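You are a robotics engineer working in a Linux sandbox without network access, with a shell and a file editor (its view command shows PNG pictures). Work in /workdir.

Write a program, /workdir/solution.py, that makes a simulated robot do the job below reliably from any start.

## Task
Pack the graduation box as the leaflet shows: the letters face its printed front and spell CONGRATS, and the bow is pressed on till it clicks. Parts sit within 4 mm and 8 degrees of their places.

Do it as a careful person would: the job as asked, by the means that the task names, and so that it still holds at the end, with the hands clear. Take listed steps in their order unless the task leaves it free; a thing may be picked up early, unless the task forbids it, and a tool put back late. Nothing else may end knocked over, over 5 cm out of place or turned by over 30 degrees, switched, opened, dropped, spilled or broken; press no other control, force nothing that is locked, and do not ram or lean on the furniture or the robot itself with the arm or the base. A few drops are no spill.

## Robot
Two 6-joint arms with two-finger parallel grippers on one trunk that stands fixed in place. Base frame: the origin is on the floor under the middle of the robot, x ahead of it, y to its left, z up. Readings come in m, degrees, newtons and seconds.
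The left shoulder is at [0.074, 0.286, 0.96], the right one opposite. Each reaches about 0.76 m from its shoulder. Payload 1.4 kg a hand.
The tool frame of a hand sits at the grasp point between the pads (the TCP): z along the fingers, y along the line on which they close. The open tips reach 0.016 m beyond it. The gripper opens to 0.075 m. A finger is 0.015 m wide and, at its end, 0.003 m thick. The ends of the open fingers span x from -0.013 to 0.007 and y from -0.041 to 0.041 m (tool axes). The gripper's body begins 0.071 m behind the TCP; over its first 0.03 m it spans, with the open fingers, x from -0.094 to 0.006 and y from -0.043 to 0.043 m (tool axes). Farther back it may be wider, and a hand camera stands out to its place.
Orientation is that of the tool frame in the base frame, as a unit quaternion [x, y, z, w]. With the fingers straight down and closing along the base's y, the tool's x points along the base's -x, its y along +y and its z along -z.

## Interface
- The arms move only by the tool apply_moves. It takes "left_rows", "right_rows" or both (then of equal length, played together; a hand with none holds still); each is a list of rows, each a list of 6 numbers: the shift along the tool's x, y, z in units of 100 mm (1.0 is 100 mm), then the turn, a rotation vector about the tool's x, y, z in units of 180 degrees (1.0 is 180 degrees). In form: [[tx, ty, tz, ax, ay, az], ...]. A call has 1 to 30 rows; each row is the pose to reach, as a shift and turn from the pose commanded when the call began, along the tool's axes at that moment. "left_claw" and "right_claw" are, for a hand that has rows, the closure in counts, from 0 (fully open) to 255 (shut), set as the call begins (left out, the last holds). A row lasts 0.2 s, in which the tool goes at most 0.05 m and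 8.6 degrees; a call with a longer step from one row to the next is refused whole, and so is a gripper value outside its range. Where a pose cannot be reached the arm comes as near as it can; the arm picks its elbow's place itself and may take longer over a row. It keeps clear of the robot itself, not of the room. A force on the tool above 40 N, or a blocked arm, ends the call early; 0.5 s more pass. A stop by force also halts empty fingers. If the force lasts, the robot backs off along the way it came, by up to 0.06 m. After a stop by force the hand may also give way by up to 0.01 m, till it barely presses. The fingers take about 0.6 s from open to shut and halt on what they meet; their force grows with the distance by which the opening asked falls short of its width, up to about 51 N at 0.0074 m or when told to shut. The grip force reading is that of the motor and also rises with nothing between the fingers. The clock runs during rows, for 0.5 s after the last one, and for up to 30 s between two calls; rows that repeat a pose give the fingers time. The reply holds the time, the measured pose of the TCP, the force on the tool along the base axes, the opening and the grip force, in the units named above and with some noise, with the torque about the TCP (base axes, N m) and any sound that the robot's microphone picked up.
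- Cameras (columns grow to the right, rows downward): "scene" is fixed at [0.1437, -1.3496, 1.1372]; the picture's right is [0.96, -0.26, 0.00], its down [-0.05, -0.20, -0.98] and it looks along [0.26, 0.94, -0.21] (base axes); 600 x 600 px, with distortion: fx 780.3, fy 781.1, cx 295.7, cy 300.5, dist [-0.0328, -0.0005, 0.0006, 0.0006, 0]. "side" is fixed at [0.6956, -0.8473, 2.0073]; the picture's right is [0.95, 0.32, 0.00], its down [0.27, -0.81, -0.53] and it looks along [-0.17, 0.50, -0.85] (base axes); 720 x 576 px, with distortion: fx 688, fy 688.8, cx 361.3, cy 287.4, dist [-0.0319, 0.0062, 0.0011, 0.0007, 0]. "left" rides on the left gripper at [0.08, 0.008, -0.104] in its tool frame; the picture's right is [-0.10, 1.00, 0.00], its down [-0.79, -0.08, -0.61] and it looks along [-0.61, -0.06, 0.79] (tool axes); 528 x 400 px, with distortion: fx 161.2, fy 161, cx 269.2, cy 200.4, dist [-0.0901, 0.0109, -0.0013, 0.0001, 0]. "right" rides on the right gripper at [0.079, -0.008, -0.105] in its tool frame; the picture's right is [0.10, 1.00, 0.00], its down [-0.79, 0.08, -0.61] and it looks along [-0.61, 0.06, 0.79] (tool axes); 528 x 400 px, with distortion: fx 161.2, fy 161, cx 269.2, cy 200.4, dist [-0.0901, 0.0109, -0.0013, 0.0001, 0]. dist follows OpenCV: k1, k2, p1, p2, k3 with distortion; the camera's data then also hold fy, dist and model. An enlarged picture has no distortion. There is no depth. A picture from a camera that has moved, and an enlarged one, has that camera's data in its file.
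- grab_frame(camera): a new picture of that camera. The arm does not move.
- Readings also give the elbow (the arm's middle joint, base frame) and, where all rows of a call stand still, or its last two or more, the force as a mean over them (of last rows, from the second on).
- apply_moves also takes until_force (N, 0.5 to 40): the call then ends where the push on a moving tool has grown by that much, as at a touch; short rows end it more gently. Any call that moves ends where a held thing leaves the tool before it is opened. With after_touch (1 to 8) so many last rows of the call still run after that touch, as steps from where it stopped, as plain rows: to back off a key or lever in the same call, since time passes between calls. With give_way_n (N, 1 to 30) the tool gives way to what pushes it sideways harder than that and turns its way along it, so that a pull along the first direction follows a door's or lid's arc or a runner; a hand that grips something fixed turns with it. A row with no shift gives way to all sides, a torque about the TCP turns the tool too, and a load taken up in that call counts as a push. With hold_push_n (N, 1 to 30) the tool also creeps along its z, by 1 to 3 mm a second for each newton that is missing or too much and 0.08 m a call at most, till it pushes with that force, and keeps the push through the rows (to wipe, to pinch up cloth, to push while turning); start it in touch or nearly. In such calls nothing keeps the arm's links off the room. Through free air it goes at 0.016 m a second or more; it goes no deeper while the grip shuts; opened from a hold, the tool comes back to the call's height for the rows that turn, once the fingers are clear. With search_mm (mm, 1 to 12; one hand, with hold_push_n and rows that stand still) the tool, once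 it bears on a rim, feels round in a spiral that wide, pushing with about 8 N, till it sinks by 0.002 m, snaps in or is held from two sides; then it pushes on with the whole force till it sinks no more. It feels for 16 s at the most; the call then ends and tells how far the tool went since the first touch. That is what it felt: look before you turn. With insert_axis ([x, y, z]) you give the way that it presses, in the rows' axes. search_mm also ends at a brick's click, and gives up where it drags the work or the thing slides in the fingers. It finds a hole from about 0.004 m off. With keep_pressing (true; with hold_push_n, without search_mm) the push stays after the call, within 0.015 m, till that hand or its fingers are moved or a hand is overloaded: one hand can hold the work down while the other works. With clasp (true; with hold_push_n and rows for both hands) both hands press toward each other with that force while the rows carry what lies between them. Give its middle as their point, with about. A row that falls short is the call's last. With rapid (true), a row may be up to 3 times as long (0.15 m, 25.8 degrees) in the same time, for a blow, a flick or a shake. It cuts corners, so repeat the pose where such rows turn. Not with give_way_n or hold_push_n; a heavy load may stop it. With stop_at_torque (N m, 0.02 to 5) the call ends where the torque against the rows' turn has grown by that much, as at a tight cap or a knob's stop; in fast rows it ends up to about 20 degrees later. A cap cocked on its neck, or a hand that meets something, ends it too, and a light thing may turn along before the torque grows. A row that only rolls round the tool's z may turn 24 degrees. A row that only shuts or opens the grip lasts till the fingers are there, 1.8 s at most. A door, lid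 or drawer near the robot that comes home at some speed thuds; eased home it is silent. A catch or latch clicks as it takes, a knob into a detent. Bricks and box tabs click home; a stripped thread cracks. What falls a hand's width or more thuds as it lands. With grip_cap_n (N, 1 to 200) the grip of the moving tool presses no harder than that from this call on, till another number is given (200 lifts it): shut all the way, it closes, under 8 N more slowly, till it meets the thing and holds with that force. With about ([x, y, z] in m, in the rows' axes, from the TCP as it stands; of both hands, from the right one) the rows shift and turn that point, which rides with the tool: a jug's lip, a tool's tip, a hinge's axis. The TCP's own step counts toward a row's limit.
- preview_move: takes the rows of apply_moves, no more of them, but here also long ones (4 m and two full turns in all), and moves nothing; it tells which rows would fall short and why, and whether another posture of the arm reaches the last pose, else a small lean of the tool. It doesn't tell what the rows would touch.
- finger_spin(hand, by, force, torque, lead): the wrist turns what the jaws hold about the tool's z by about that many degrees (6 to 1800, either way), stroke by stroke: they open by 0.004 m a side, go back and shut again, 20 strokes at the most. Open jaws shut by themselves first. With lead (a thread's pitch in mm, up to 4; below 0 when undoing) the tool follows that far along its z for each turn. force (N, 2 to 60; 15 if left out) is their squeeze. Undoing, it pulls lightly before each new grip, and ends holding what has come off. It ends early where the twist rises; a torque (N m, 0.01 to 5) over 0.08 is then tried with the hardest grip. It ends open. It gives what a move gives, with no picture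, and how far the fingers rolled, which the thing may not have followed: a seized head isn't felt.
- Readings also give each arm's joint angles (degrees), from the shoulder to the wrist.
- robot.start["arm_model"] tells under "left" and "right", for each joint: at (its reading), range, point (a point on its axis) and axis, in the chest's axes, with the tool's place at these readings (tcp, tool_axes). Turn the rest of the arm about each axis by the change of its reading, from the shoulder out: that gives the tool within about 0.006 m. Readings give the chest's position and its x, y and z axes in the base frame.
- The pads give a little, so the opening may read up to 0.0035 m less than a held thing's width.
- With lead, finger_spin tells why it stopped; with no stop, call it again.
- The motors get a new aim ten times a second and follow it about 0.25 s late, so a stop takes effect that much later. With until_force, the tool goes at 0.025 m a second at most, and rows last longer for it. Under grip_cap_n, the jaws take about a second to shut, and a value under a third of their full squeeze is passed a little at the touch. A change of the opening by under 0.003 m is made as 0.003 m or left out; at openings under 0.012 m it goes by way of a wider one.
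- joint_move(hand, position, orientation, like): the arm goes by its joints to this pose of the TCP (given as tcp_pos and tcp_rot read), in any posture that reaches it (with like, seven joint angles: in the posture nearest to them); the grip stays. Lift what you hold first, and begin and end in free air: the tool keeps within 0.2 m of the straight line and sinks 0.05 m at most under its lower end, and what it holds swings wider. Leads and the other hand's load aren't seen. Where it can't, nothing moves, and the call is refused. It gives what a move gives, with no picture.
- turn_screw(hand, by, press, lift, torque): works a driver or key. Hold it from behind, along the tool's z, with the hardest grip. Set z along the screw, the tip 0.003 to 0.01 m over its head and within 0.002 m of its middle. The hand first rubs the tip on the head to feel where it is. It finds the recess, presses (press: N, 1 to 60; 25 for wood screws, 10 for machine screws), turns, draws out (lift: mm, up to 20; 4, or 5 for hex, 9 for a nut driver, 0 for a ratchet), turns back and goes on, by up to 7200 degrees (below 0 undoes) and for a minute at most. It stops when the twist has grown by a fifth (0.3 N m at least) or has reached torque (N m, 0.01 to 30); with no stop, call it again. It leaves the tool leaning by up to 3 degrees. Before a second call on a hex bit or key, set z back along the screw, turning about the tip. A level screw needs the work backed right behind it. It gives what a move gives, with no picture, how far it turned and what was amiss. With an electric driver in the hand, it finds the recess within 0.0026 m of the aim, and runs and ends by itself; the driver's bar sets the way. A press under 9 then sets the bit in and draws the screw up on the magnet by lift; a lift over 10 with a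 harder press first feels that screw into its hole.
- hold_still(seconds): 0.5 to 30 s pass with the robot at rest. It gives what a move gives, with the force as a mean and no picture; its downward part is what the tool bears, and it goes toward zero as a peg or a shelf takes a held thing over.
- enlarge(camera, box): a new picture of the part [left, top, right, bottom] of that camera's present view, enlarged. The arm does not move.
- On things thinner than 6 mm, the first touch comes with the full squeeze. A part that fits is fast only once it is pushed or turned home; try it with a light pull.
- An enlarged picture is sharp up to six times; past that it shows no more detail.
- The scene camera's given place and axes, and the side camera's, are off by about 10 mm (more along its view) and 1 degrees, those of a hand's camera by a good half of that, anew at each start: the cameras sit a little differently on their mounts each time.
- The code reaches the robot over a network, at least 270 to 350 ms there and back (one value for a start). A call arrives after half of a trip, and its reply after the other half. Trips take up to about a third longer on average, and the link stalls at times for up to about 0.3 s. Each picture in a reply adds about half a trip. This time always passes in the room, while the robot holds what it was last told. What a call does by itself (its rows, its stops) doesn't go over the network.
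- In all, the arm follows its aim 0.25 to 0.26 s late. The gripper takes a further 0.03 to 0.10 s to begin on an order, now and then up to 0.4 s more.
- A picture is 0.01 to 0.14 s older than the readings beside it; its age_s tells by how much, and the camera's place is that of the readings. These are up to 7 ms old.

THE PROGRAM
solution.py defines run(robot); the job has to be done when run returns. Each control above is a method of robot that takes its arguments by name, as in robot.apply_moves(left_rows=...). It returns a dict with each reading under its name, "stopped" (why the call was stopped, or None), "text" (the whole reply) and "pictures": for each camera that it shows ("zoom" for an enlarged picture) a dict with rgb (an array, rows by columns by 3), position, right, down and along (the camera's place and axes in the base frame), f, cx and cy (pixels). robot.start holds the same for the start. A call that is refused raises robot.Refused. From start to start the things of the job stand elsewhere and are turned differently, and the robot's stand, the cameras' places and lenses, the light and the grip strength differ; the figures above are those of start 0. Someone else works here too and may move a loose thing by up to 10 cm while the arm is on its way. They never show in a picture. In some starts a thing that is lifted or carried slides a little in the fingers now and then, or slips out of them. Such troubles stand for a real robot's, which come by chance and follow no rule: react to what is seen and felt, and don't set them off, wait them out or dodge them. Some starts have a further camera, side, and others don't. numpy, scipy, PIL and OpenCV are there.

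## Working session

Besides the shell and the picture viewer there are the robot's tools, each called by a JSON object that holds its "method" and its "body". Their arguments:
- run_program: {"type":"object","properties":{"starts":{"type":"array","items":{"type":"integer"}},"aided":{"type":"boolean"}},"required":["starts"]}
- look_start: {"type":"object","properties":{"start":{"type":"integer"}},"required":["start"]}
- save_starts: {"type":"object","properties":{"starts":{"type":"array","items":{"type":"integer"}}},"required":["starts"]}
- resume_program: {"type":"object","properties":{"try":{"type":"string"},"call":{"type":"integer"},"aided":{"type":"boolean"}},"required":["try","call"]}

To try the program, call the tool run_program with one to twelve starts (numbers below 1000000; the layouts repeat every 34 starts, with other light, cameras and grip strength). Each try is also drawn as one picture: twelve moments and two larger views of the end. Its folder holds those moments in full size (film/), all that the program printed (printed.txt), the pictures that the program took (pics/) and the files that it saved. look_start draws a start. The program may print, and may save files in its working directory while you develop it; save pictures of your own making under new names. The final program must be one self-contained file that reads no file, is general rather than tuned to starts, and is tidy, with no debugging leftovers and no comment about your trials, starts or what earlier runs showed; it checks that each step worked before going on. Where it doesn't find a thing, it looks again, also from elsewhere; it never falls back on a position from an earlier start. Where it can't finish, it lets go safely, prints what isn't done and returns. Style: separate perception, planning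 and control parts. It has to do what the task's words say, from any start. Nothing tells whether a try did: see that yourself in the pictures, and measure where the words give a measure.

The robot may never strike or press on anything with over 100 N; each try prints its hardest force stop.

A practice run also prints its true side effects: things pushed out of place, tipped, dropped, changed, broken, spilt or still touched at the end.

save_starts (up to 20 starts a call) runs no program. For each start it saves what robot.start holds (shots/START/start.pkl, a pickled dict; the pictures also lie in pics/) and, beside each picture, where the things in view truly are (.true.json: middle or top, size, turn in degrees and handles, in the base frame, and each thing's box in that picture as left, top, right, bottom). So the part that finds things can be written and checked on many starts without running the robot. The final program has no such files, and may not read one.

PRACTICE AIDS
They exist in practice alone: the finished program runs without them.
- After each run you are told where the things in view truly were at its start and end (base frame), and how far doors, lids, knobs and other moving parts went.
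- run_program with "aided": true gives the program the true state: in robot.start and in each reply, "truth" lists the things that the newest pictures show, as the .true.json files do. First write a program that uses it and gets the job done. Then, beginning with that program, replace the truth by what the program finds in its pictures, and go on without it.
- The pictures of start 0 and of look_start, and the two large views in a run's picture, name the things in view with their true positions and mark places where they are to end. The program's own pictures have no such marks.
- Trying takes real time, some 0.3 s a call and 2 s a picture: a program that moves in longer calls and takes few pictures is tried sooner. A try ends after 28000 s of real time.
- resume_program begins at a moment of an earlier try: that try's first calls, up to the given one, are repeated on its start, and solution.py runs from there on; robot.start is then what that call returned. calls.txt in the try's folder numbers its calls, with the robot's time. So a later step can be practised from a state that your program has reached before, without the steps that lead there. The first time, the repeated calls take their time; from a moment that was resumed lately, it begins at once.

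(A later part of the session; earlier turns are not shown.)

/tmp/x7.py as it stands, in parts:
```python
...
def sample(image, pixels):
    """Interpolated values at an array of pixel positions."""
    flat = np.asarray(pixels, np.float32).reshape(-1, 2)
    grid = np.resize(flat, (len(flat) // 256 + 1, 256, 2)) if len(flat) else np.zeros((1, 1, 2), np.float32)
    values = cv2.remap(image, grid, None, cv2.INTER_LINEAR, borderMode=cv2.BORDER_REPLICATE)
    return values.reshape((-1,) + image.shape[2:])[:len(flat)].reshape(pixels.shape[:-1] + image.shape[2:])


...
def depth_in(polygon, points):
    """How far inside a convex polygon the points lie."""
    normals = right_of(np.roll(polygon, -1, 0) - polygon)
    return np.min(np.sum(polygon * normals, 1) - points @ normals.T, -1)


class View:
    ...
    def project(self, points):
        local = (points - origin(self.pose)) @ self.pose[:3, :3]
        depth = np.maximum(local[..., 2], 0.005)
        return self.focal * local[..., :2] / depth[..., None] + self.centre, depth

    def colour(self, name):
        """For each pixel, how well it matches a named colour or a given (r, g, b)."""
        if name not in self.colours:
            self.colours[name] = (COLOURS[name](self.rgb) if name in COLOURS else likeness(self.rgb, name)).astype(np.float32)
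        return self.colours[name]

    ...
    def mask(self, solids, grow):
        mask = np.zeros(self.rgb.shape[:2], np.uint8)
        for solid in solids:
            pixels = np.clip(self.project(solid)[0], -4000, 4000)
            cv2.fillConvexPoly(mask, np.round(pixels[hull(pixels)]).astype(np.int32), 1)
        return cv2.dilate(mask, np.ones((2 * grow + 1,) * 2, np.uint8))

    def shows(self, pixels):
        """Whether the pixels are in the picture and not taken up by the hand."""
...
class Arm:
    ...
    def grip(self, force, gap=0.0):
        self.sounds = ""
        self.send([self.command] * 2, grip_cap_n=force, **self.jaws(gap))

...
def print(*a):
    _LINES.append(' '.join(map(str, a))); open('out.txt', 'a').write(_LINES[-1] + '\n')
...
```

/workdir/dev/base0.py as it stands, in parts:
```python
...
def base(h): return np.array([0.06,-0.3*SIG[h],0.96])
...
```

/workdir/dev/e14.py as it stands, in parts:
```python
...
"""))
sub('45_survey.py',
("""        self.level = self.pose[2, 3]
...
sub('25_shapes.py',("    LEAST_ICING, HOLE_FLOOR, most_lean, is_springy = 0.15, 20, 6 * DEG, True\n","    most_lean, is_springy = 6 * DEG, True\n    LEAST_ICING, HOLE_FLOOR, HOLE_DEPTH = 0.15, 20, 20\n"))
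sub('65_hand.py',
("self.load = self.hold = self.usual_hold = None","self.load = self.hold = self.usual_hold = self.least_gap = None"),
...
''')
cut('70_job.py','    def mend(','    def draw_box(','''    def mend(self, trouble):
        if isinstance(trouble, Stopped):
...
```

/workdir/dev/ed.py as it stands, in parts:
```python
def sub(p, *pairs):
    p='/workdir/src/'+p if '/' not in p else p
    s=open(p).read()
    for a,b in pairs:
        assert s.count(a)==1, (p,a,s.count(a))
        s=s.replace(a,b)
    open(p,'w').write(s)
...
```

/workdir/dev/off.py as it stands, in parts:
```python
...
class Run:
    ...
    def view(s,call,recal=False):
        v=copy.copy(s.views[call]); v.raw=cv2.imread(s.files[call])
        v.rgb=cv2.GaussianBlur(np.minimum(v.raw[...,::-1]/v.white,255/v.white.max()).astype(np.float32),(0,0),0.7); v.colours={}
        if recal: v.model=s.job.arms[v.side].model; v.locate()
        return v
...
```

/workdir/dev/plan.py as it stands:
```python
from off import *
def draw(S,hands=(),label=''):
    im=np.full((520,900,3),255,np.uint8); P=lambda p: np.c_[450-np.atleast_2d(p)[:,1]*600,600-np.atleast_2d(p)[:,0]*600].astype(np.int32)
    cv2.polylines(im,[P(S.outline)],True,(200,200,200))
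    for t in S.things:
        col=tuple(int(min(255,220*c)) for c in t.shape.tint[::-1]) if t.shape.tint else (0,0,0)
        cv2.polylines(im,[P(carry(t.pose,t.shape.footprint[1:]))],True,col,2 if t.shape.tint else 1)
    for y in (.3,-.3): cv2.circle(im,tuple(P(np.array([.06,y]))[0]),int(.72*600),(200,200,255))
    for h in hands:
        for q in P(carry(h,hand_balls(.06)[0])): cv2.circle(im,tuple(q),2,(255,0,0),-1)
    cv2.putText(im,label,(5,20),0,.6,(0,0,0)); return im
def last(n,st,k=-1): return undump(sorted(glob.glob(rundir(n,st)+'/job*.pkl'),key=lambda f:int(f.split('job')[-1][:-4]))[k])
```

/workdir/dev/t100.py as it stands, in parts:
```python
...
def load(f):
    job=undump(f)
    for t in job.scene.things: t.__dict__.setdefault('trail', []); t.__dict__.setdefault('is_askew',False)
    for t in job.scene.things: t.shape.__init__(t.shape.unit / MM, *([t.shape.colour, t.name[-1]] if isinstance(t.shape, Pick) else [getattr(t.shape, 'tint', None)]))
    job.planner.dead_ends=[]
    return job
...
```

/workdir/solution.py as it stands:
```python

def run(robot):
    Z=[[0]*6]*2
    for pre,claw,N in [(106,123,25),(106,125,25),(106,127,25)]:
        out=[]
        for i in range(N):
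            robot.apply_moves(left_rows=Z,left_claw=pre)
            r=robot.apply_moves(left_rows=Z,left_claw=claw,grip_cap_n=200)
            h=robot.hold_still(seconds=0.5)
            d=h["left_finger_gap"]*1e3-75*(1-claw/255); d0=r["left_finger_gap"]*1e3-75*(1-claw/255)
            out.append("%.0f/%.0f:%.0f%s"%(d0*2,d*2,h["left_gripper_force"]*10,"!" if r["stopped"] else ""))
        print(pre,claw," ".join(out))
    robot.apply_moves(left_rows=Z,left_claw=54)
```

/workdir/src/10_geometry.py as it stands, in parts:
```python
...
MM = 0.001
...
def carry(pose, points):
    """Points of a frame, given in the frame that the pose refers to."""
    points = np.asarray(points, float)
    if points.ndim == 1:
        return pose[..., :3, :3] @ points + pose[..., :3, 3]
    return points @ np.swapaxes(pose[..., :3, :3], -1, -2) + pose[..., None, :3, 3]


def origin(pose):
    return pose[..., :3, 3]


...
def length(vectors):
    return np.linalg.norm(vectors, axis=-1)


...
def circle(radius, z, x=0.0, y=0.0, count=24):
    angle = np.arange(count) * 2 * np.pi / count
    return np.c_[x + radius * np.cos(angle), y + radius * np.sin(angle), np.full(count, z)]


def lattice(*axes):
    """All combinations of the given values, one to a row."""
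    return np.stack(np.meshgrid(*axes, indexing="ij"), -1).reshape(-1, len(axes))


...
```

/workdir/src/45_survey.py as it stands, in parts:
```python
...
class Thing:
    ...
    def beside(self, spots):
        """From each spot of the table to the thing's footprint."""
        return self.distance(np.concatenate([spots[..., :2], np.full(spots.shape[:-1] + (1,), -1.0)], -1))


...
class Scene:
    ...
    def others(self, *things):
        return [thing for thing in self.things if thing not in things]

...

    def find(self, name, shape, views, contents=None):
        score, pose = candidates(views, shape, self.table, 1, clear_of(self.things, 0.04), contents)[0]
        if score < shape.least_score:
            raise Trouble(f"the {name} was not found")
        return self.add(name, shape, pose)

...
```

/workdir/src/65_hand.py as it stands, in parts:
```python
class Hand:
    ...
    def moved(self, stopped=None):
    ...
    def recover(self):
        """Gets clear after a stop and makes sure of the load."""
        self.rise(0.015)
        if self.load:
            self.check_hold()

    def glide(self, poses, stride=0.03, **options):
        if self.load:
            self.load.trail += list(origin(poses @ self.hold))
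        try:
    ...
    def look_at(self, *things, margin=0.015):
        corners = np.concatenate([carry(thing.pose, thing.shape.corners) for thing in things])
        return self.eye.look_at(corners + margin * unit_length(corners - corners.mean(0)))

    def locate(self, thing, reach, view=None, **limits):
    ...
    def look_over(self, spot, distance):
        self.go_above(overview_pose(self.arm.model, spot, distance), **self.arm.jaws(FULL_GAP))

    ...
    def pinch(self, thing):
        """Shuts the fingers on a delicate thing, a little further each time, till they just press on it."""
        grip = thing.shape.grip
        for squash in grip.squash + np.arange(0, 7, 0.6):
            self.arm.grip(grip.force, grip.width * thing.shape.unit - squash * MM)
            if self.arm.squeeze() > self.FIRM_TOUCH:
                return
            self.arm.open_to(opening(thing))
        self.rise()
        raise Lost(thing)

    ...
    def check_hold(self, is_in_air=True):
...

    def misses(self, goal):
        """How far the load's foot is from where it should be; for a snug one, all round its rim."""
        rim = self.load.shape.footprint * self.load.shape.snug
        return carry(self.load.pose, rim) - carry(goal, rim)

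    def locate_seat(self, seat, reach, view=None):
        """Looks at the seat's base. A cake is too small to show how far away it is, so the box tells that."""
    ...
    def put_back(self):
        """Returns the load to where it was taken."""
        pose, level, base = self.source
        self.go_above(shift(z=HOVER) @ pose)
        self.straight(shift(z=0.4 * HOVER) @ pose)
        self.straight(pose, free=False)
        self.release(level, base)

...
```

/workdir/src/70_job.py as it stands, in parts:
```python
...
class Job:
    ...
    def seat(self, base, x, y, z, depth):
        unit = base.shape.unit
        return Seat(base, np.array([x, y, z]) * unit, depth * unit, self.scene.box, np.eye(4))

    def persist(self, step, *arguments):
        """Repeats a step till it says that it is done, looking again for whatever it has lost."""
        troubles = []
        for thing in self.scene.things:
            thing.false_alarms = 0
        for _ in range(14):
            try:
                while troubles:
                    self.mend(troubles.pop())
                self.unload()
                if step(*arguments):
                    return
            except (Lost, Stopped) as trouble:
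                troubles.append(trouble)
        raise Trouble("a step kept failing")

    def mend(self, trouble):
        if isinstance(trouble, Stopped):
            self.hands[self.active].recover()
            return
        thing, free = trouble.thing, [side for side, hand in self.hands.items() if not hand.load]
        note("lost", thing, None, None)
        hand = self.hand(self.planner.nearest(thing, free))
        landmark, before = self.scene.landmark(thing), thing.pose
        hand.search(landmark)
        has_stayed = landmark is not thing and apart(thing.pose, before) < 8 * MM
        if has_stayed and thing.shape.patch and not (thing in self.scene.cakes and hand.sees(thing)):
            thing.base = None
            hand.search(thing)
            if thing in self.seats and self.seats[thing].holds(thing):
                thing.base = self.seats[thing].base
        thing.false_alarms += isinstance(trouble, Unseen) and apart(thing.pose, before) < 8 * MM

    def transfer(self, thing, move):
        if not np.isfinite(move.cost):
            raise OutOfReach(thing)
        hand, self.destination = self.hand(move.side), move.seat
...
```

```bash
cd /workdir && cp keep/final_081.py solution.py && sed -n 1,215p src/30_vision.py
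```

```text
# ======================================================================================
# Perception: pictures, edges and the fitting of known shapes
# ======================================================================================

def sample(image, pixels):
    """Interpolated values at an array of pixel positions."""
    flat = np.asarray(pixels, np.float32).reshape(-1, 2)
    grid = np.resize(flat, (len(flat) // 256 + 1, 256, 2)) if len(flat) else np.zeros((1, 1, 2), np.float32)
    values = cv2.remap(image, grid, None, cv2.INTER_LINEAR, borderMode=cv2.BORDER_REPLICATE)
    return values.reshape((-1,) + image.shape[2:])[:len(flat)].reshape(pixels.shape[:-1] + image.shape[2:])


def likeness(rgb, wanted):
    """Falls as the mix of red, green and blue departs from the wanted one, whatever the brightness."""
    mix, wanted = ((colour + 0.01) / (colour + 0.01).sum(-1, keepdims=True) for colour in (rgb, np.array(wanted)))
    miss, purer = (mix - wanted) / length(wanted - 1 / 3), unit_length(wanted - 1 / 3)
    # Shade makes a colour purer, and sheen makes it somewhat paler.
    excess = miss @ purer
    allowed = excess * np.clip(0.92 + excess, 0, 0.5)
    return -np.log(1 + length(miss - allowed[..., None] * purer) / 0.22)


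def hull(pixels):
    """Indices of the convex outline, in the order that has the outside on the right."""
    return cv2.convexHull(np.asarray(pixels * 16, np.float32), clockwise=False, returnPoints=False).ravel()


def right_of(directions):
    return directions[..., ::-1] * [1, -1] / (length(directions)[..., None] + 1e-12)


def depth_in(polygon, points):
    """How far inside a convex polygon the points lie."""
    normals = right_of(np.roll(polygon, -1, 0) - polygon)
    return np.min(np.sum(polygon * normals, 1) - points @ normals.T, -1)


class View:
    """An undistorted picture of a hand camera, with colours relative to the table's white."""

    def __init__(self, picture, white, joints, lag, gap, model):
        self.rgb = cv2.GaussianBlur(np.minimum(picture["rgb"] / white, 255 / white.max()).astype(np.float32), (0, 0), 0.7)
        self.focal, self.centre = picture["f"], np.array([picture["cx"], picture["cy"]])
        self.size = np.array(self.rgb.shape[1::-1])
        self.joints, self.lag, self.gap, self.model = joints, lag, gap, model
        self.colours = {}
        self.locate()

    def locate(self):
        """Takes the camera's place from the arm's model as it now stands."""
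        self.pose = self.model.camera(self.joints + self.model.play(self.lag))
        self.hand = self.pose @ inverse(self.model.camera_in_hand)

    def project(self, points):
        local = (points - origin(self.pose)) @ self.pose[:3, :3]
        depth = np.maximum(local[..., 2], 0.005)
        return self.focal * local[..., :2] / depth[..., None] + self.centre, depth

    def colour(self, name):
        """For each pixel, how well it matches a named colour or a given (r, g, b)."""
        if name not in self.colours:
            self.colours[name] = (COLOURS[name](self.rgb) if name in COLOURS else likeness(self.rgb, name)).astype(np.float32)
        return self.colours[name]

    def contains(self, pixels):
        return np.all((pixels > 3) & (pixels < self.size - 4), -1)

    def mask(self, solids, grow):
        mask = np.zeros(self.rgb.shape[:2], np.uint8)
        for solid in solids:
            pixels = np.clip(self.project(solid)[0], -4000, 4000)
            cv2.fillConvexPoly(mask, np.round(pixels[hull(pixels)]).astype(np.int32), 1)
        return cv2.dilate(mask, np.ones((2 * grow + 1,) * 2, np.uint8))

    def shows(self, pixels):
        """Whether the pixels are in the picture and not taken up by the hand."""
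        if "hand" not in self.colours:
            body = lattice([-0.1, 0.006], [-0.06, 0.06], [-0.042, -0.07])
            solids = [carry(self.hand, solid) for solid in finger_solids(self.gap) + [body]]
            self.colours["hand"] = self.mask(solids, 2 + int(self.focal / 150)).astype(np.float32)
        return self.contains(pixels) & (sample(self.colours["hand"], pixels) < 0.5)


def silhouette(view, pose, solids, covers=(), spacing=4):
    """Points on the joint outline of convex solids, and the outward normals in the picture."""
    outlines = []
    for solid in list(solids) + list(covers):
        solid = part_above(solid, carry(inverse(view.pose) @ pose, solid)[:, 2] - 0.006)
        if len(solid) > 2:
            pixels, depth = view.project(carry(pose, solid))
            order = hull(pixels)
            outlines.append((solid[order], pixels[order], depth[order]))
    points, normals = [np.zeros((0, 3))], [np.zeros((0, 2))]
    for index, (corners, pixels, depth) in enumerate(outlines[:len(solids)]):
        sides = np.roll(pixels, -1, 0) - pixels
        ends = np.r_[0, np.cumsum(length(sides))]
        along = np.arange(spacing / 2, min(ends[-1], 20000), spacing)
        a = np.searchsorted(ends, along) - 1
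        b = (a + 1) % len(corners)
        share = (along - ends[a]) / length(sides)[a]
        spots = pixels[a] + share[:, None] * sides[a]
        keep = view.contains(spots)
        for other, outline in enumerate(outlines):
            if other != index:
                keep &= depth_in(outline[1], spots) < (0.0 if other > index else -0.05)
        share = share * depth[a] / (share * depth[a] + (1 - share) * depth[b])
        points.append((corners[a] + share[:, None] * (corners[b] - corners[a]))[keep])
        normals.append(right_of(sides[a])[keep])
    return np.concatenate(points), np.concatenate(normals)


def picture_normals(view, pose, points, tangents, outward):
    """Normals in the picture of curves in space, on the side to which the outward vectors point."""
    pixels = view.project(carry(pose, points))[0]
    normals = right_of(view.project(carry(pose, points + 0.1 * MM * tangents))[0] - pixels)
    side = np.sum((view.project(carry(pose, points + 0.1 * MM * outward))[0] - pixels) * normals, 1)
    return normals * np.where(side < 0, -1, 1)[:, None]


def find_edges(view, colour, pixels, normals, reach):
    """Along each normal, the place within reach (pixels) where the colour ends, and if there is one."""
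    steps = np.arange(-np.ceil(reach) - 3, np.ceil(reach) + 4)
    profile = sample(view.colour(colour), pixels[:, None] + steps[:, None] * normals[:, None])
    fall = (profile[:, :-6] + profile[:, 1:-5] + profile[:, 2:-4]
            - profile[:, 4:-2] - profile[:, 5:-1] - profile[:, 6:]) / 3
    fall = np.minimum(length(fall), 0.5 + 0.1 * length(fall)) if fall.ndim == 3 else fall
    best = np.argmax(fall - 0.25 * (steps[3:-3] / reach) ** 2, 1)
    offset = steps[3:-3][best]
    steps = np.arange(-3.5, 3.6, 0.5)
    colours = sample(view.rgb, pixels[:, None] + (offset[:, None] + steps)[..., None] * normals[:, None])
    contrast = colours[:, :3].mean(1) - colours[:, -3:].mean(1)
    slope = np.maximum(-np.diff(np.einsum("ntc,nc->nt", colours, contrast), axis=1), 0)
    slope = np.maximum(slope - 0.4 * slope.max(1, keepdims=True), 0) + 1e-12
    offset = offset + slope @ (steps[:-1] + 0.25) / slope.sum(1)
    return pixels + offset[:, None] * normals, fall[np.arange(len(best)), best] > 0.35


@dataclass
class Fit:
    """A pose, the share of the contour's points that lie on edges, and that share for its ends or its sides alone."""

    pose: np.ndarray
    information: np.ndarray
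    support: float
    weakest: float
    points: int

    @property
    def trust(self):
        """A long thing that has been shifted lengthways still fits well at its sides."""
        return min(self.support, self.weakest + 0.2)

    @property
    def evidence(self):
        """For comparing attitudes, which show more or less of the contour."""
        return (self.support - 0.35) * self.points


def visible_contour(view, shape, pose, blockers):
    for points, normals, colour in shape.contour(view, pose):
        world = carry(pose, points)
        pixels = view.project(world)[0]
        keep = view.contains(pixels) if shape.is_hand else view.shows(pixels)
        for blocker in blockers:
            keep &= ~blocker.hides(origin(view.pose), world)
        if keep.any():
            yield points[keep], normals[keep], colour


def fit_shape(views, shape, pose, spread, reaches, blockers=(), prior=None):
    """Moves the shape onto the edges of the pictures.

    The spread is how far it may differ from the prior, in its own axes. Each of the reaches is
    one round, in which edges are looked for that far from the shape's contour.
    """
    prior = pose if prior is None else prior
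    stiffness = np.diag(1 / np.square(spread))
    for reach in reaches:
        matches = []
        for view in views:
            for points, normals, colour in visible_contour(view, shape, pose, blockers):
                pixels, depth = view.project(carry(pose, points))
                edges, found = find_edges(view, colour, pixels, normals, max(2.5, reach * view.focal / depth.mean()))
                matches.append((view, points, normals, edges, found))
        for _ in range(3):
            information, pull = np.zeros((6, 6)), stiffness @ unscrew(inverse(pose) @ prior)
            outward, close = np.zeros((0, 3)), np.zeros(0, bool)
            for view, points, normals, edges, found in matches:
                pixels, depth = view.project(carry(pose, points))
                zoom = view.focal / depth
                miss = np.sum((edges - pixels) * normals, 1)
                slope = np.c_[normals, -np.sum(normals * (pixels - view.centre), 1) / view.focal] * zoom[:, None]
                slope = slope @ view.pose[:3, :3].T @ pose[:3, :3]
                noise = 0.35 + zoom * reach / 6
                outward, close = np.r_[outward, slope], np.r_[close, found & (np.abs(miss) < 2 * noise)]
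                slope = np.c_[slope, np.cross(points, slope)]
                weight = found * min(1, 40 / (found.sum() + 1)) / (noise ** 2 + miss ** 2)
                information += slope.T @ (weight[:, None] * slope)
                pull += slope.T @ (weight * miss)
            pose = pose @ screw(np.linalg.solve(information + stiffness, pull))
    ends = np.abs(outward[:, 0]) > np.abs(outward[:, 1])
    weakest = min((close[part].sum() + 2) / (part.sum() + 2) for part in (ends, ~ends))
    return Fit(pose, information, close.sum() / max(len(close), 1), weakest, len(close))


def contrast(views, colour, marked, blank, poses):
    """For each pose, the colour's mean at the marked points less that at the blank ones."""
    means = []
    for points in (marked, blank):
        amount, count = 0.0, 0.2 * len(points)
        for view in views:
            pixels = view.project(carry(poses, points))[0]
            seen = view.shows(pixels)
```

```bash
cd /workdir && sed -n 215,350p src/30_vision.py; grep -n -A22 '^COLOURS' src/*.py; cat src/50_planning.py | sed -n 1,63p; grep -n -B1 -A8 '^class \(Trouble\|Lost\|Unseen\|Stopped\|OutOfReach\)' src/*.py | grep -v '^--' | cut -d- -f3- | head -50
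```

```text
            seen = view.shows(pixels)
            amount, count = amount + np.sum(seen * sample(view.colour(colour), pixels), -1), count + seen.sum(-1)
        means.append((amount, count - 0.2 * len(points), count))
    (on, on_count, on_full), (off, off_count, off_full) = means
    trust = np.minimum(on_count / on_full, off_count / off_full)
    return trust * (on / np.maximum(on_count, 1) - off / np.maximum(off_count, 1))


def climb(score, pose, reach, step, yaw_reach, yaw_step):
    """The pose nearby with the best score, from a coarse grid and a finer one."""
    for spans in ((reach, step, yaw_reach, yaw_step), (step, step / 3, yaw_step, yaw_step / 3)):
        shifts, yaws = (np.arange(-span, span + by / 2, by) for span, by in (spans[:2], spans[2:]))
        x, y, yaw = lattice(shifts, shifts, yaws).T
        poses = pose @ upright(x, y, 0, yaw)
        pose = poses[np.argmax(score(poses))]
    return pose


PLAN_CELL = 3 * MM
PLAN_X, PLAN_Y = np.arange(0.1, 1.0, PLAN_CELL), np.arange(-0.8, 0.8, PLAN_CELL)


def plan_map(views, colour, height):
    """Where the views agree that the colour is at this height; one half where none shows anything."""
    points = lattice(PLAN_X, PLAN_Y, [height])
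    layers = []
    for view in views:
        pixels = view.project(points)[0]
        ray = points - origin(view.pose)
        seen = view.shows(pixels) & (length(ray[:, :2]) < -1.9 * ray[:, 2])
        layers.append(np.where(seen, sample(view.colour(colour), pixels), np.nan))
    layers = np.sort(layers, 0)
    lowest = np.take_along_axis(layers, np.isfinite(layers).sum(0, keepdims=True) // 4, 0)
    return np.nan_to_num(lowest, nan=0.5).astype(np.float32).reshape(len(PLAN_X), len(PLAN_Y))


def pattern_scores(views, shape, table):
    """For each of the shape's yaws and each spot of the plan, how well its pattern shows."""
    plan = plan_map(views, shape.plan_colour, table + shape.plan_height * shape.unit)
    reach = int(1.25 * shape.radius / PLAN_CELL) + 3
    x, y = np.mgrid[-reach:reach + 1, -reach:reach + 1] * PLAN_CELL / shape.unit
    scores = []
    for yaw in shape.plan_yaws:
        inside, outside = shape.pattern(x * np.cos(yaw) + y * np.sin(yaw), y * np.cos(yaw) - x * np.sin(yaw))
        scores.append(cv2.filter2D(plan, -1, (inside / inside.sum() - outside / outside.sum()).astype(np.float32)))
    return np.array(scores)


def candidates(views, shape, table, count=1, allowed=None, contents=None):
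    """The places on the table where the patterns of the shape and of its contents show best, as (score, pose)."""
    scores = pattern_scores(views, shape, table)
    if contents:
        scores = (scores + pattern_scores(views, contents, table)) / 2
    score, which, spots = np.max(scores, 0).ravel(), np.argmax(scores, 0).ravel(), lattice(PLAN_X, PLAN_Y)
    if allowed:
        score[~allowed(spots)] = -1
    found = []
    for _ in range(count):
        best = np.argmax(score)
        found.append((float(score[best]), shape.from_plan(views, upright(*spots[best], table, shape.plan_yaws[which[best]]))))
        score[length(spots - spots[best]) < 0.04] = -1
    return found


def patches(views, tint, radius, table, allowed, count=4):
    """The points at which all views show a patch of that colour and radius best."""
    heights, scores = table + np.arange(4, 115, 10) * MM, []
    distance = np.hypot(*np.mgrid[-15:16, -15:16]) * PLAN_CELL / radius
    inside, ring = distance < 0.9, (distance > 1.2) & (distance < 1.7)
    kernel = (inside / inside.sum() - 0.7 * ring / ring.sum()).astype(np.float32)
    for height in heights:
        pixels = [view.project(lattice(PLAN_X, PLAN_Y, [height]))[0].reshape(len(PLAN_X), -1, 2) for view in views]
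        plans = [view.shows(spots) * np.exp(sample(view.colour(tint), spots)) for view, spots in zip(views, pixels)]
        scores.append(np.min([cv2.filter2D(plan, -1, kernel) for plan in plans], 0))
    score, points, found = np.stack(scores, -1).ravel(), lattice(PLAN_X, PLAN_Y, heights), []
    points = points[np.argsort(-score)[:20000]]
    points = points[allowed(points)]
    while len(points) and len(found) < count:
        found.append(points[0])
        points = points[length((points - points[0]) * [1, 1, 0.2]) > 2 * radius]
    return found


class Eye:
    """The camera on one hand."""

    WIDE = (100, 20, 440, 277)
    FINGERS = (180, 150, 360, 286)

    def __init__(self, robot, arm):
        self.robot, self.arm = robot, arm
        first = robot.start["pictures"][arm.side]
        self.lens = first["f"], np.array([first["cx"], first["cy"]]), first["dist"]
        self.size = np.array(first["rgb"].shape[1::-1])
        self.mount = inverse(arm.reading) @ self.stated_pose(first)
        arm.model.mount = arm.model.camera_in_hand = self.mount
        self.tints, self.level = [], 180.0

    @staticmethod
    def stated_pose(picture):
        pose = shift(*picture["position"])
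        pose[:3, :3] = Rotation.from_matrix(np.c_[picture["right"], picture["down"], picture["along"]]).as_matrix()
        return pose

    def look(self, box=WIDE):
        picture = self.robot.enlarge(camera=self.arm.side, box=[int(edge) for edge in box])["pictures"]["zoom"]
        joints = self.arm.model.backward(self.stated_pose(picture) @ inverse(self.mount))
        return View(picture, self.white(picture["rgb"]), joints, self.arm.lag, self.arm.gap, self.arm.model)

    def white(self, rgb):
        """The table's colour in this picture: the camera's tint at the picture's exposure."""
        pixels = cv2.resize(np.asarray(rgb, np.float32), None, fx=0.25, fy=0.25, interpolation=cv2.INTER_AREA).reshape(-1, 3)
        if len(self.tints) < 15:
            usable = pixels[pixels.max(1) < 245]
            bright = np.median(usable[usable.min(1) >= np.percentile(usable.min(1), 70)], 0)
            self.tints.append(bright / bright.mean())
        tint = np.median(self.tints, 0)
        plain = pixels / tint
        plain = plain[(saturation(plain) < 0.05) & (plain.min(1) > 90)]
        if len(plain) > 0.03 * len(pixels):
            self.level = np.percentile(plain.mean(1), 65)
        return (tint * self.level).astype(np.float32)

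    def look_at(self, points):
        """A picture that is filled by the points."""
        focal, centre, distortion = self.lens
        local = carry(inverse(self.arm.model.camera(self.arm.joints)), points)
        rays = np.clip(local[:, :2] / np.maximum(local[:, 2:], 0.01), -1.5, 1.5)
        radius = np.sum(rays ** 2, 1, keepdims=True)
        pixels = centre + focal * rays * (1 + distortion[0] * radius + distortion[1] * radius ** 2)
        low, high = pixels.min(0), pixels.max(0)
        half = self.size / 2 * np.clip(np.max((high - low) / self.size), 1 / 6, 0.68)
        middle = np.clip((low + high) / 2, half, self.size - half)
        return self.look(np.r_[middle - half, middle + half])
src/25_shapes.py:39:COLOURS = {
src/25_shapes.py-40-    "navy": lambda c: ramp((c[..., 2] - c[..., 0]) / total(c), 0.06, 0.16),
src/25_shapes.py-41-    "gold": lambda c: ramp(yellowness(c) / total(c), 0.06, 0.18),
src/25_shapes.py-42-    "deep gold": lambda c: ramp(yellowness(c) / total(c), 0.133, 0.242),
src/25_shapes.py-43-    "filled box": lambda c: np.max([COLOURS["navy"](c), COLOURS["gold"](c), ramp(total(c), 0.7, 0.45)], 0),
src/25_shapes.py-44-    "not table": lambda c: np.maximum(ramp((c[..., 0] - c[..., 2]) / total(c), 0.04, 0.12), ramp(total(c), 1.7, 1.2)),
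src/25_shapes.py-45-    "table": lambda c: ramp(total(c), 1.8, 2.3) * ramp(saturation(c), 0.08, 0.04),
src/25_shapes.py-46-    "crumb": lambda c: -0.8 * np.log(c[..., 2] + 0.04),
src/25_shapes.py-47-    "blue": lambda c: c[..., 2],
src/25_shapes.py-48-    "dark": lambda c: -np.log(total(c)),
src/25_shapes.py-49-    "ink": lambda c: -0.7 * np.log(c[..., 0] + 0.05),
src/25_shapes.py-50-    "red share": lambda c: c[..., 0] / total(c),
src/25_shapes.py-51-    "vivid": vivid,
src/25_shapes.py-52-    "any": lambda c: 2.5 * np.log(c + 0.06),
src/25_shapes.py-53-    "ribbon": lambda c: yellowness(c) * (4 / total(c) + 2.2),
src/25_shapes.py-54-    "finger": lambda c: ramp(total(c) / 3, 0.65, 0.45) * ramp(saturation(c), 0.2, 0.1),
src/25_shapes.py-55-}
src/25_shapes.py-56-
src/25_shapes.py-57-
src/25_shapes.py-58-def block(half_x, half_y, low, high, per_side=1):
src/25_shapes.py-59-    return np.r_[rectangle(half_x, half_y, low, per_side), rectangle(half_x, half_y, high, per_side)]
src/25_shapes.py-60-
src/25_shapes.py-61-


# ======================================================================================
# Planning
# ======================================================================================

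def viewing_poses(model, target, table, count):
    """Poses that look at the target from as different joint angles as possible, in a short tour."""
    distance, tilt, swing, roll = lattice([0.24, 0.3, 0.36], np.arange(0, 50, 10) * DEG,
                                          np.arange(-45, 46, 15) * DEG, np.array([-25, 0, 25]) * DEG).T
    poses = tool_pose(np.zeros(3), model.azimuth(target) + swing, tilt) @ turn(Z, roll)
    aim = origin(model.camera_in_hand) + distance[:, None] * [-0.17, 0, 0.985]
    poses[:, :3, 3] = target - np.einsum("nij,nj->ni", poses[:, :3, :3], aim)
    cameras = origin(poses @ model.camera_in_hand)
    good = (model.margin(poses) > 3 * DEG) & (origin(poses)[:, 2] > table + 0.15) & (cameras[:, 2] > table + 0.18)
    good &= (origin(poses)[:, 0] < target[0] + 0.02) & (length(origin(poses)[:, :2] - model.base[:2]) > 0.27)
    poses = poses[good & (model.joints(poses, 2)[:, 2] > 32 * DEG)]
    joints = model.joints(poses) * [2, 1, 1, 1, 1, 0.5]
    chosen = [np.argmin(length(joints - joints.mean(0)))]
    while len(chosen) < count:
        chosen.append(np.argmax(length(joints[:, None] - joints[chosen]).min(1)))
    tour = [chosen.pop(0)]
    while chosen:
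        tour.append(chosen.pop(np.argmin(length(joints[chosen] - joints[tour[-1]]))))
    return poses[tour]


def radial_pose(model, outward, radius, height, tilt):
    """A pose in the arm's own plane; the angle counts from straight ahead towards the arm's side."""
    azimuth = -model.sign * outward * DEG
    point = model.base + [radius * np.cos(azimuth), radius * np.sin(azimuth), height]
    return tool_pose(point, azimuth, tilt * DEG)


PARKING = (35, 0.3, 0.03, 5)
FIRST_LOOKS = [(0.0, 0.0), (0.06, 0.0), (0.0, 0.12), (0.0, -0.12), (-0.08, 0.0)]
SECOND_LOOKS = [(0.06, 0.07), (-0.07, -0.06), (0.0, 0.15)]
SEARCH = np.array([(0.0, 0.1), (0.0, -0.1), (-0.1, 0.0), (0.09, 0.0)])
SURVEY = {"left": [(-0.08, -0.03), (-0.26, 0.05), (-0.12, 0.2), (0.1, 0.16), (0.1, 0.42), (-0.12, 0.46), (-0.28, 0.36)],
          "right": [(0.06, -0.02), (-0.12, -0.12), (0.12, -0.36), (-0.1, -0.42), (-0.18, -0.28)]}


def search_spots(thing):
    """Where to look for a lost thing: where it should be, along the way that it was carried, and round both ends."""
    way, spots = [point[:2] for point in [origin(thing.pose)] + thing.trail], []
    for spot in way + [end + offset for end in way[:2] for offset in SEARCH]:
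        if all(length(spot - other) > 0.08 for other in spots):
            spots.append(spot)
    return spots


def overview_pose(model, target, distance=0.38):
    """The pose from which the target is seen best: steeply, clear of the fingers, from about that far."""
    radius, height, tilt = lattice(np.arange(0.26, 0.56, 0.02), np.arange(0.17, 0.38, 0.02), np.arange(-10, 41, 4) * DEG).T
    azimuth = model.azimuth(target)
    points = np.c_[model.base[:2] + radius[:, None] * [np.cos(azimuth), np.sin(azimuth)], target[2] + height]
    poses = tool_pose(points, azimuth, tilt)
    cameras = poses @ model.camera_in_hand
    rays, seen = target - origin(cameras), carry(inverse(cameras), target)
    cost = (length(rays[:, :2]) / rays[:, 2]) ** 2 + 4 * (length(rays) / distance - 1) ** 2
    cost += 6 * (np.arctan2(seen[:, 1], seen[:, 2]) + 28 * DEG) ** 2
    allowed = (model.margin(poses) > 0) & (length(points[:, :2] - model.base[:2]) < max(0.3, length(target[:2] - model.base[:2]) - 0.05))
    return poses[np.argmin(np.where(allowed, cost, np.inf))]

src/10_geometry.py:17:class Trouble(Exception):
    """A step did not work as planned."""


src/10_geometry.py:21:class Stopped(Trouble):
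    """The robot has ended a move early."""


src/10_geometry.py:25:class OutOfReach(Trouble):
    """No hand can take a thing where it is."""

    def __init__(self, thing):
        super().__init__(f"the {thing.name} is out of reach")


src/10_geometry.py:32:class Lost(Trouble):
    """A thing is not where it was thought to be."""

    def __init__(self, thing):
        super().__init__(f"the {thing.name} is not where it was")
        self.thing = thing


src/10_geometry.py:40:class Unseen(Lost):
    """A picture does not show a thing where it was thought to be."""


# ======================================================================================
# Geometry. Poses are 4 x 4 matrices, or stacks of them.
# ======================================================================================

def turn(axis, angle):
```

```bash
cd /workdir/dev && python - <<'E'
from ed import *
sub('10_geometry.py',('''class OutOfReach(Trouble):''','''class Occupied(Trouble):
    """Something stands where the load was to be set down."""


class OutOfReach(Trouble):'''))
sub('45_survey.py',('''    def find(self, name, shape, views, contents=None):''','''    def strange_area(self, view, spot):
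        """How much of the table round the spot is covered by something that is not known to be there."""
        around = lattice(*[np.arange(-0.045, 0.046, PLAN_CELL)] * 2, [0.028])
        points = spot + around[length(around[:, :2]) < 0.045]
        rays = points - origin(view.pose)
        on_table = depth_in(self.outline, (points - 0.028 * rays / rays[:, 2:])[:, :2]) > 0.01
        known = [carry(thing.pose, thing.shape.corners) for thing in self.things if thing.shape.solids and thing.beside(spot) < 0.1]
        pixels, depth = view.project(points)
        unknown = sample(view.mask(known, int(6 * MM * view.focal / depth.mean())), pixels) == 0
        return np.sum(on_table & unknown & view.shows(pixels) & (sample(view.colour("not table"), pixels) > 0.9)) * PLAN_CELL ** 2

    def find(self, name, shape, views, contents=None):'''))
sub('65_hand.py',('''        grip = thing.shape.grip
        for squash in grip.squash + np.arange(0, 7, 0.6):
            self.arm.grip(grip.force, grip.width * thing.shape.unit - squash * MM)
            if self.arm.squeeze() > self.FIRM_TOUCH:
                return
''','''        grip, enough = thing.shape.grip, list(np.linspace(self.NO_TOUCH, self.FIRM_TOUCH, 3))
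        for squash in grip.squash + np.arange(0, 7, 0.6):
            self.arm.grip(grip.force, grip.width * thing.shape.unit - squash * MM)
            squeeze = self.arm.squeeze()
            # The force grows slowly with the depth, so less of it is asked for after each touch.
            if squeeze > self.NO_TOUCH and squeeze > enough.pop():
                return
'''),
('''            self.check_hold()
            self.locate_seat(seat, 6 * MM if attempt else 14 * MM)
''','''            self.check_hold()
            if attempt == 0 and thing.shape.patch and not seat.base.shape:
                self.check_room(origin(seat.base.pose))
            self.locate_seat(seat, 6 * MM if attempt else 14 * MM)
'''),
('''    def misses(self, goal):''','''    def check_room(self, spot):
        if not self.load.false_alarms and self.scene.strange_area(self.eye.look_at(spot + circle(0.05, 0.02)), spot) > 150 * MM ** 2:
            raise Occupied(f"there is no room for the {self.load.name}")

    def misses(self, goal):'''))
sub('70_job.py',('except (Lost, Stopped) as trouble','except (Lost, Occupied, Stopped) as trouble'),
('''            self.hands[self.active].recover()
            return
        thing, free = trouble.thing, [side''','''            self.hands[self.active].recover()
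        elif isinstance(trouble, Occupied):
            self.call_roll(origin(self.hands[self.active].load.pose))
        else:
            self.find_again(trouble.thing, isinstance(trouble, Unseen))

    def call_roll(self, spot):
        """Puts the load back and looks which of the things round the spot has been moved."""
        hand = self.hands[self.active]
        hand.load.false_alarms += 1
        hand.put_back()
        for thing in sorted(self.scene.others(self.scene.leaflet), key=lambda thing: thing.beside(spot)):
            if thing.shape.solids and not thing.base and thing.beside(spot) < 0.15:
                hand.look_over(origin(thing.pose), 0.3)
                hand.locate(thing, 8 * MM)

    def find_again(self, thing, was_unseen):
        free = [side'''),
('thing.false_alarms += isinstance(trouble, Unseen) and','thing.false_alarms += was_unseen and'))
E
sed -n '/^class Leaflet/,$p' ../src/25_shapes.py | head -50
cat > t2.py <<'E'
from plan import *
out=[]
for d in sorted(glob.glob('/workdir/runs/0[78]*_start*')):
    n,st=int(d[14:17]),int(d.split('start')[1])
    if n<72 or not os.path.exists(d+'/log.pkl') or not glob.glob(d+'/job*.pkl'): continue
    try: R=Run(n,st); S=last(n,st,0).scene
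    except Exception as e: continue
    N=R.notes
    for i,x in enumerate(N[:-2]):
        if x['kind']=='gripped' and N[i+1]['kind']=='hold' and N[i+2]['kind']=='miss' and ('cake' in x['name'] or 'bow' in x['name']):
            h=N[i+1]; c=h['calls'][-1]
            try: v=R.view(c)
            except Exception: continue
            S.things=[Thing('',s,p) for s,p in h['blockers']]+[Thing('',h['shape'],h['fit'].pose)]
            spot=origin(h['fit'].pose)-N[i+2]['miss'][0]; spot[2]=S.table
            out.append((S.strange_area(v,spot)/MM**2,n,st,c,N[i+2]['miss'][0][2]/MM))
out.sort(reverse=True); print(len(out)); print(*['%.0f %d/%d:%d z%.0f'%o for o in out[:14]],sep='\n'); print(np.percentile([o[4] for o in out],[10,25,50,75,90]))
E
time python t2.py
```

```text
class Leaflet(Shape):
    """A card that leans back; it is known by the two pictures at its foot."""

    LEAN, berth, least_score = 35 * DEG, 30 * MM, 0.5
    COLUMNS = [(0, 100 + 0.35 * low, 222, 100 - 0.35 * low, 0, high)
               for low, high in itertools.pairwise([0, 15, 35, 60, 90, 130, 180, 270])]

    def pictures(self, views, poses):
        printed = np.r_[lattice(np.linspace(48, 154, 6), [0], [15, 34, 54, 73]), lattice([-130, -100, -70], [0], [32, 46])]
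        blank = np.r_[lattice([-185, -168, -30, 20, 36, 167, 185], [0], [20, 45, 70]), lattice([-120, 50, 100, 150], [0], [-10, 3]),
                      lattice([110, 130, 150], [0], [85]), lattice([-130, -115], [0], [16])]
        return contrast(views, "not table", printed * self.unit, blank * self.unit, poses @ turn(X, -self.LEAN))
161
693 89/105:113 z52
63 74/44:821 z69
45 76/28:141 z50
45 72/48:163 z38
36 74/44:936 z73
27 74/82:186 z35
18 75/22:170 z50
0 89/107:132 z67
0 89/107:107 z48
0 89/104:130 z19
0 89/103:132 z50
0 89/103:107 z38
0 89/102:161 z54
0 89/102:136 z33
[19.427 34.793 48.163 51.908 67.97 ]
real	0m9.150s
user	0m8.595s
sys	0m0.336s
```

```bash
cd /workdir && ls && cat build.sh && ls keep runs | tail -40 && diff -r src src_bak_088 | head -200
```

```text
__pycache__
build.sh
dev
keep
pics
runs
shots
solution.py
src
src_bak_063
src_bak_066
src_bak_071
src_bak_073
src_bak_075
src_bak_078
src_bak_085
src_bak_087
src_bak_088
start0
#!/bin/bash
# build.sh [experiment [snapshot.pkl]]: with an experiment file the development wrapper is added
cd /workdir
if [ -n "$1" ]; then cat src/[0-8]*.py dev/wrap.py dev/$1.py > solution.py; else cat src/*.py | grep -Ev '^\s*(if fit: )?note\(' > solution.py; fi
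if [ -n "$2" ]; then python3 -c "
import sys,zlib,base64,re
f=sys.argv[1]; print('SNAP_N =',re.findall(r'job(\d+)',f)[0]); print('SNAP =',repr(base64.b85encode(zlib.compress(open(f,'rb').read())).decode()))" $2 >> solution.py; fi
python3 -m py_compile solution.py
082_start65
082_start66
082_start68
082_start70
082_start72
082_start74
082_start90
083_start4
084_start78
084_start79
084_start83
084_start84
084_start88
084_start89
084_start92
084_start93
085_start56
085_start92
086_start92
087_start92
088_start94
088_start95
088_start96
088_start97
088_start98
088_start99
089_start100
089_start101
089_start102
089_start103
089_start104
089_start105
089_start106
089_start107
090_start104
091_start104
092_start104
093_start104
094_start104
095_start104
diff -r src/10_geometry.py src_bak_088/10_geometry.py
25,28d24
< class Occupied(Trouble):
<     """Something stands where the load was to be set down."""
< 
< 
diff -r src/45_survey.py src_bak_088/45_survey.py
194,204d193
<     def strange_area(self, view, spot):
<         """How much of the table round the spot is covered by something that is not known to be there."""
<         around = lattice(*[np.arange(-0.045, 0.046, PLAN_CELL)] * 2, [0.028])
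<         points = spot + around[length(around[:, :2]) < 0.045]
<         rays = points - origin(view.pose)
<         on_table = depth_in(self.outline, (points - 0.028 * rays / rays[:, 2:])[:, :2]) > 0.01
<         known = [carry(thing.pose, thing.shape.corners) for thing in self.things if thing.shape.solids and thing.beside(spot) < 0.1]
<         pixels, depth = view.project(points)
<         unknown = sample(view.mask(known, int(6 * MM * view.focal / depth.mean())), pixels) == 0
<         return np.sum(on_table & unknown & view.shows(pixels) & (sample(view.colour("not table"), pixels) > 0.9)) * PLAN_CELL ** 2
< 
diff -r src/65_hand.py src_bak_088/65_hand.py
144c144
<         grip, enough = thing.shape.grip, list(np.linspace(self.NO_TOUCH, self.FIRM_TOUCH, 3))
---
>         grip = thing.shape.grip
147,149c147
<             squeeze = self.arm.squeeze()
<             # The force grows slowly with the depth, so less of it is asked for after each touch.
<             if squeeze > self.NO_TOUCH and squeeze > enough.pop():
---
>             if self.arm.squeeze() > self.FIRM_TOUCH:
185,188d182
<     def check_room(self, spot):
<         if not self.load.false_alarms and self.scene.strange_area(self.eye.look_at(spot + circle(0.05, 0.02)), spot) > 150 * MM ** 2:
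<             raise Occupied(f"there is no room for the {self.load.name}")
< 
223,224d216
<             if attempt == 0 and thing.shape.patch and not seat.base.shape:
<                 self.check_room(origin(seat.base.pose))
diff -r src/70_job.py src_bak_088/70_job.py
10c10
<         self.scene = self.planner = self.active = self.destination = self.freed = None
---
>         self.scene = self.planner = self.active = self.destination = None
99c99
<             except (Lost, Occupied, Stopped) as trouble:
---
>             except (Lost, Stopped) as trouble:
106,122c106,107
<         elif isinstance(trouble, Occupied):
<             self.call_roll(origin(self.hands[self.active].load.pose))
<         else:
<             self.find_again(trouble.thing, isinstance(trouble, Unseen))
< 
<     def call_roll(self, spot):
<         """Puts the load back and looks which of the things round the spot has been moved."""
<         hand = self.hands[self.active]
<         hand.load.false_alarms += 1
<         hand.put_back()
<         for thing in sorted(self.scene.others(self.scene.leaflet), key=lambda thing: thing.beside(spot)):
<             if thing.shape.solids and not thing.base and thing.beside(spot) < 0.15:
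<                 hand.look_over(origin(thing.pose), 0.3)
<                 hand.locate(thing, 8 * MM)
< 
<     def find_again(self, thing, was_unseen):
<         free = [side for side, hand in self.hands.items() if not hand.load]
---
>             return
>         thing, free = trouble.thing, [side for side, hand in self.hands.items() if not hand.load]
133c118
<         thing.false_alarms += was_unseen and apart(thing.pose, before) < 8 * MM
---
>         thing.false_alarms += isinstance(trouble, Unseen) and apart(thing.pose, before) < 8 * MM
158c143
<         if thing not in self.seats and thing is not self.freed:
---
>         if thing not in self.seats:
163d147
<             self.freed = None
189d172
<             self.freed = thing
```

```bash
cd /workdir && ./build.sh x7 && wc -l solution.py && df -h /workdir | tail -1 && cat dev/keep.sh; cat dev/o.sh; sed -n 130,160p src/65_hand.py
```

```text
3033 solution.py
/dev/vda        252G   28G   54G  34% /
#!/bin/bash
cd /workdir; mkdir -p keep
for d in runs/*; do n=$(basename $d); if [ ! -d keep/$n ] && ls $d/pics/*.png >/dev/null 2>&1; then mkdir keep/$n; cp -l $d/pics/*zoom.png keep/$n/ 2>/dev/null; cp -rl $d/film $d/film.png keep/$n/ 2>/dev/null; fi; done
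#!/bin/bash
# o.sh run start from to
awk -v a=$3 -v b=$4 '{ if (match($0,/\[[0-9]+\]/)) n=substr($0,RSTART+1,RLENGTH-2)+0; if (n>=a && n<=b) print }' /workdir/runs/$(printf %03d $1)_start$2/out.txt | sed -E 's/ +/ /g; s/stopped in row//; s/; the comma.*//' | cut -c1-${5:-120}
            self.straight(shift(z=0.4 * HOVER) @ target)
            self.straight(target)
            note("down", thing, target, self.arm)
            self.arm.rest()
            target = self.track(thing, target, 6 * MM)
            misses.append(length(carry(self.arm.pose, PAD) - carry(target, PAD)))
            if misses[-1] < 6.5 * MM:
                return target
            self.arm.aim_off()
        self.planner.dead_ends.append(target)
        raise Stopped(f"the hand did not get to the {thing.name}")

    def pinch(self, thing):
        """Shuts the fingers on a delicate thing, a little further each time, till they just press on it."""
        grip, enough = thing.shape.grip, list(np.linspace(self.NO_TOUCH, self.FIRM_TOUCH, 3))
        for squash in grip.squash + np.arange(0, 7, 0.6):
            self.arm.grip(grip.force, grip.width * thing.shape.unit - squash * MM)
            squeeze = self.arm.squeeze()
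            # The force grows slowly with the depth, so less of it is asked for after each touch.
            if squeeze > self.NO_TOUCH and squeeze > enough.pop():
                return
            self.arm.open_to(opening(thing))
        self.rise()
        raise Lost(thing)

    def take(self, thing, grasp):
        arm = self.arm
        target = self.reach_for(thing, thing.pose @ grasp, opening(thing))
        if thing.shape.grip.squash:
            self.pinch(thing)
        else:
```

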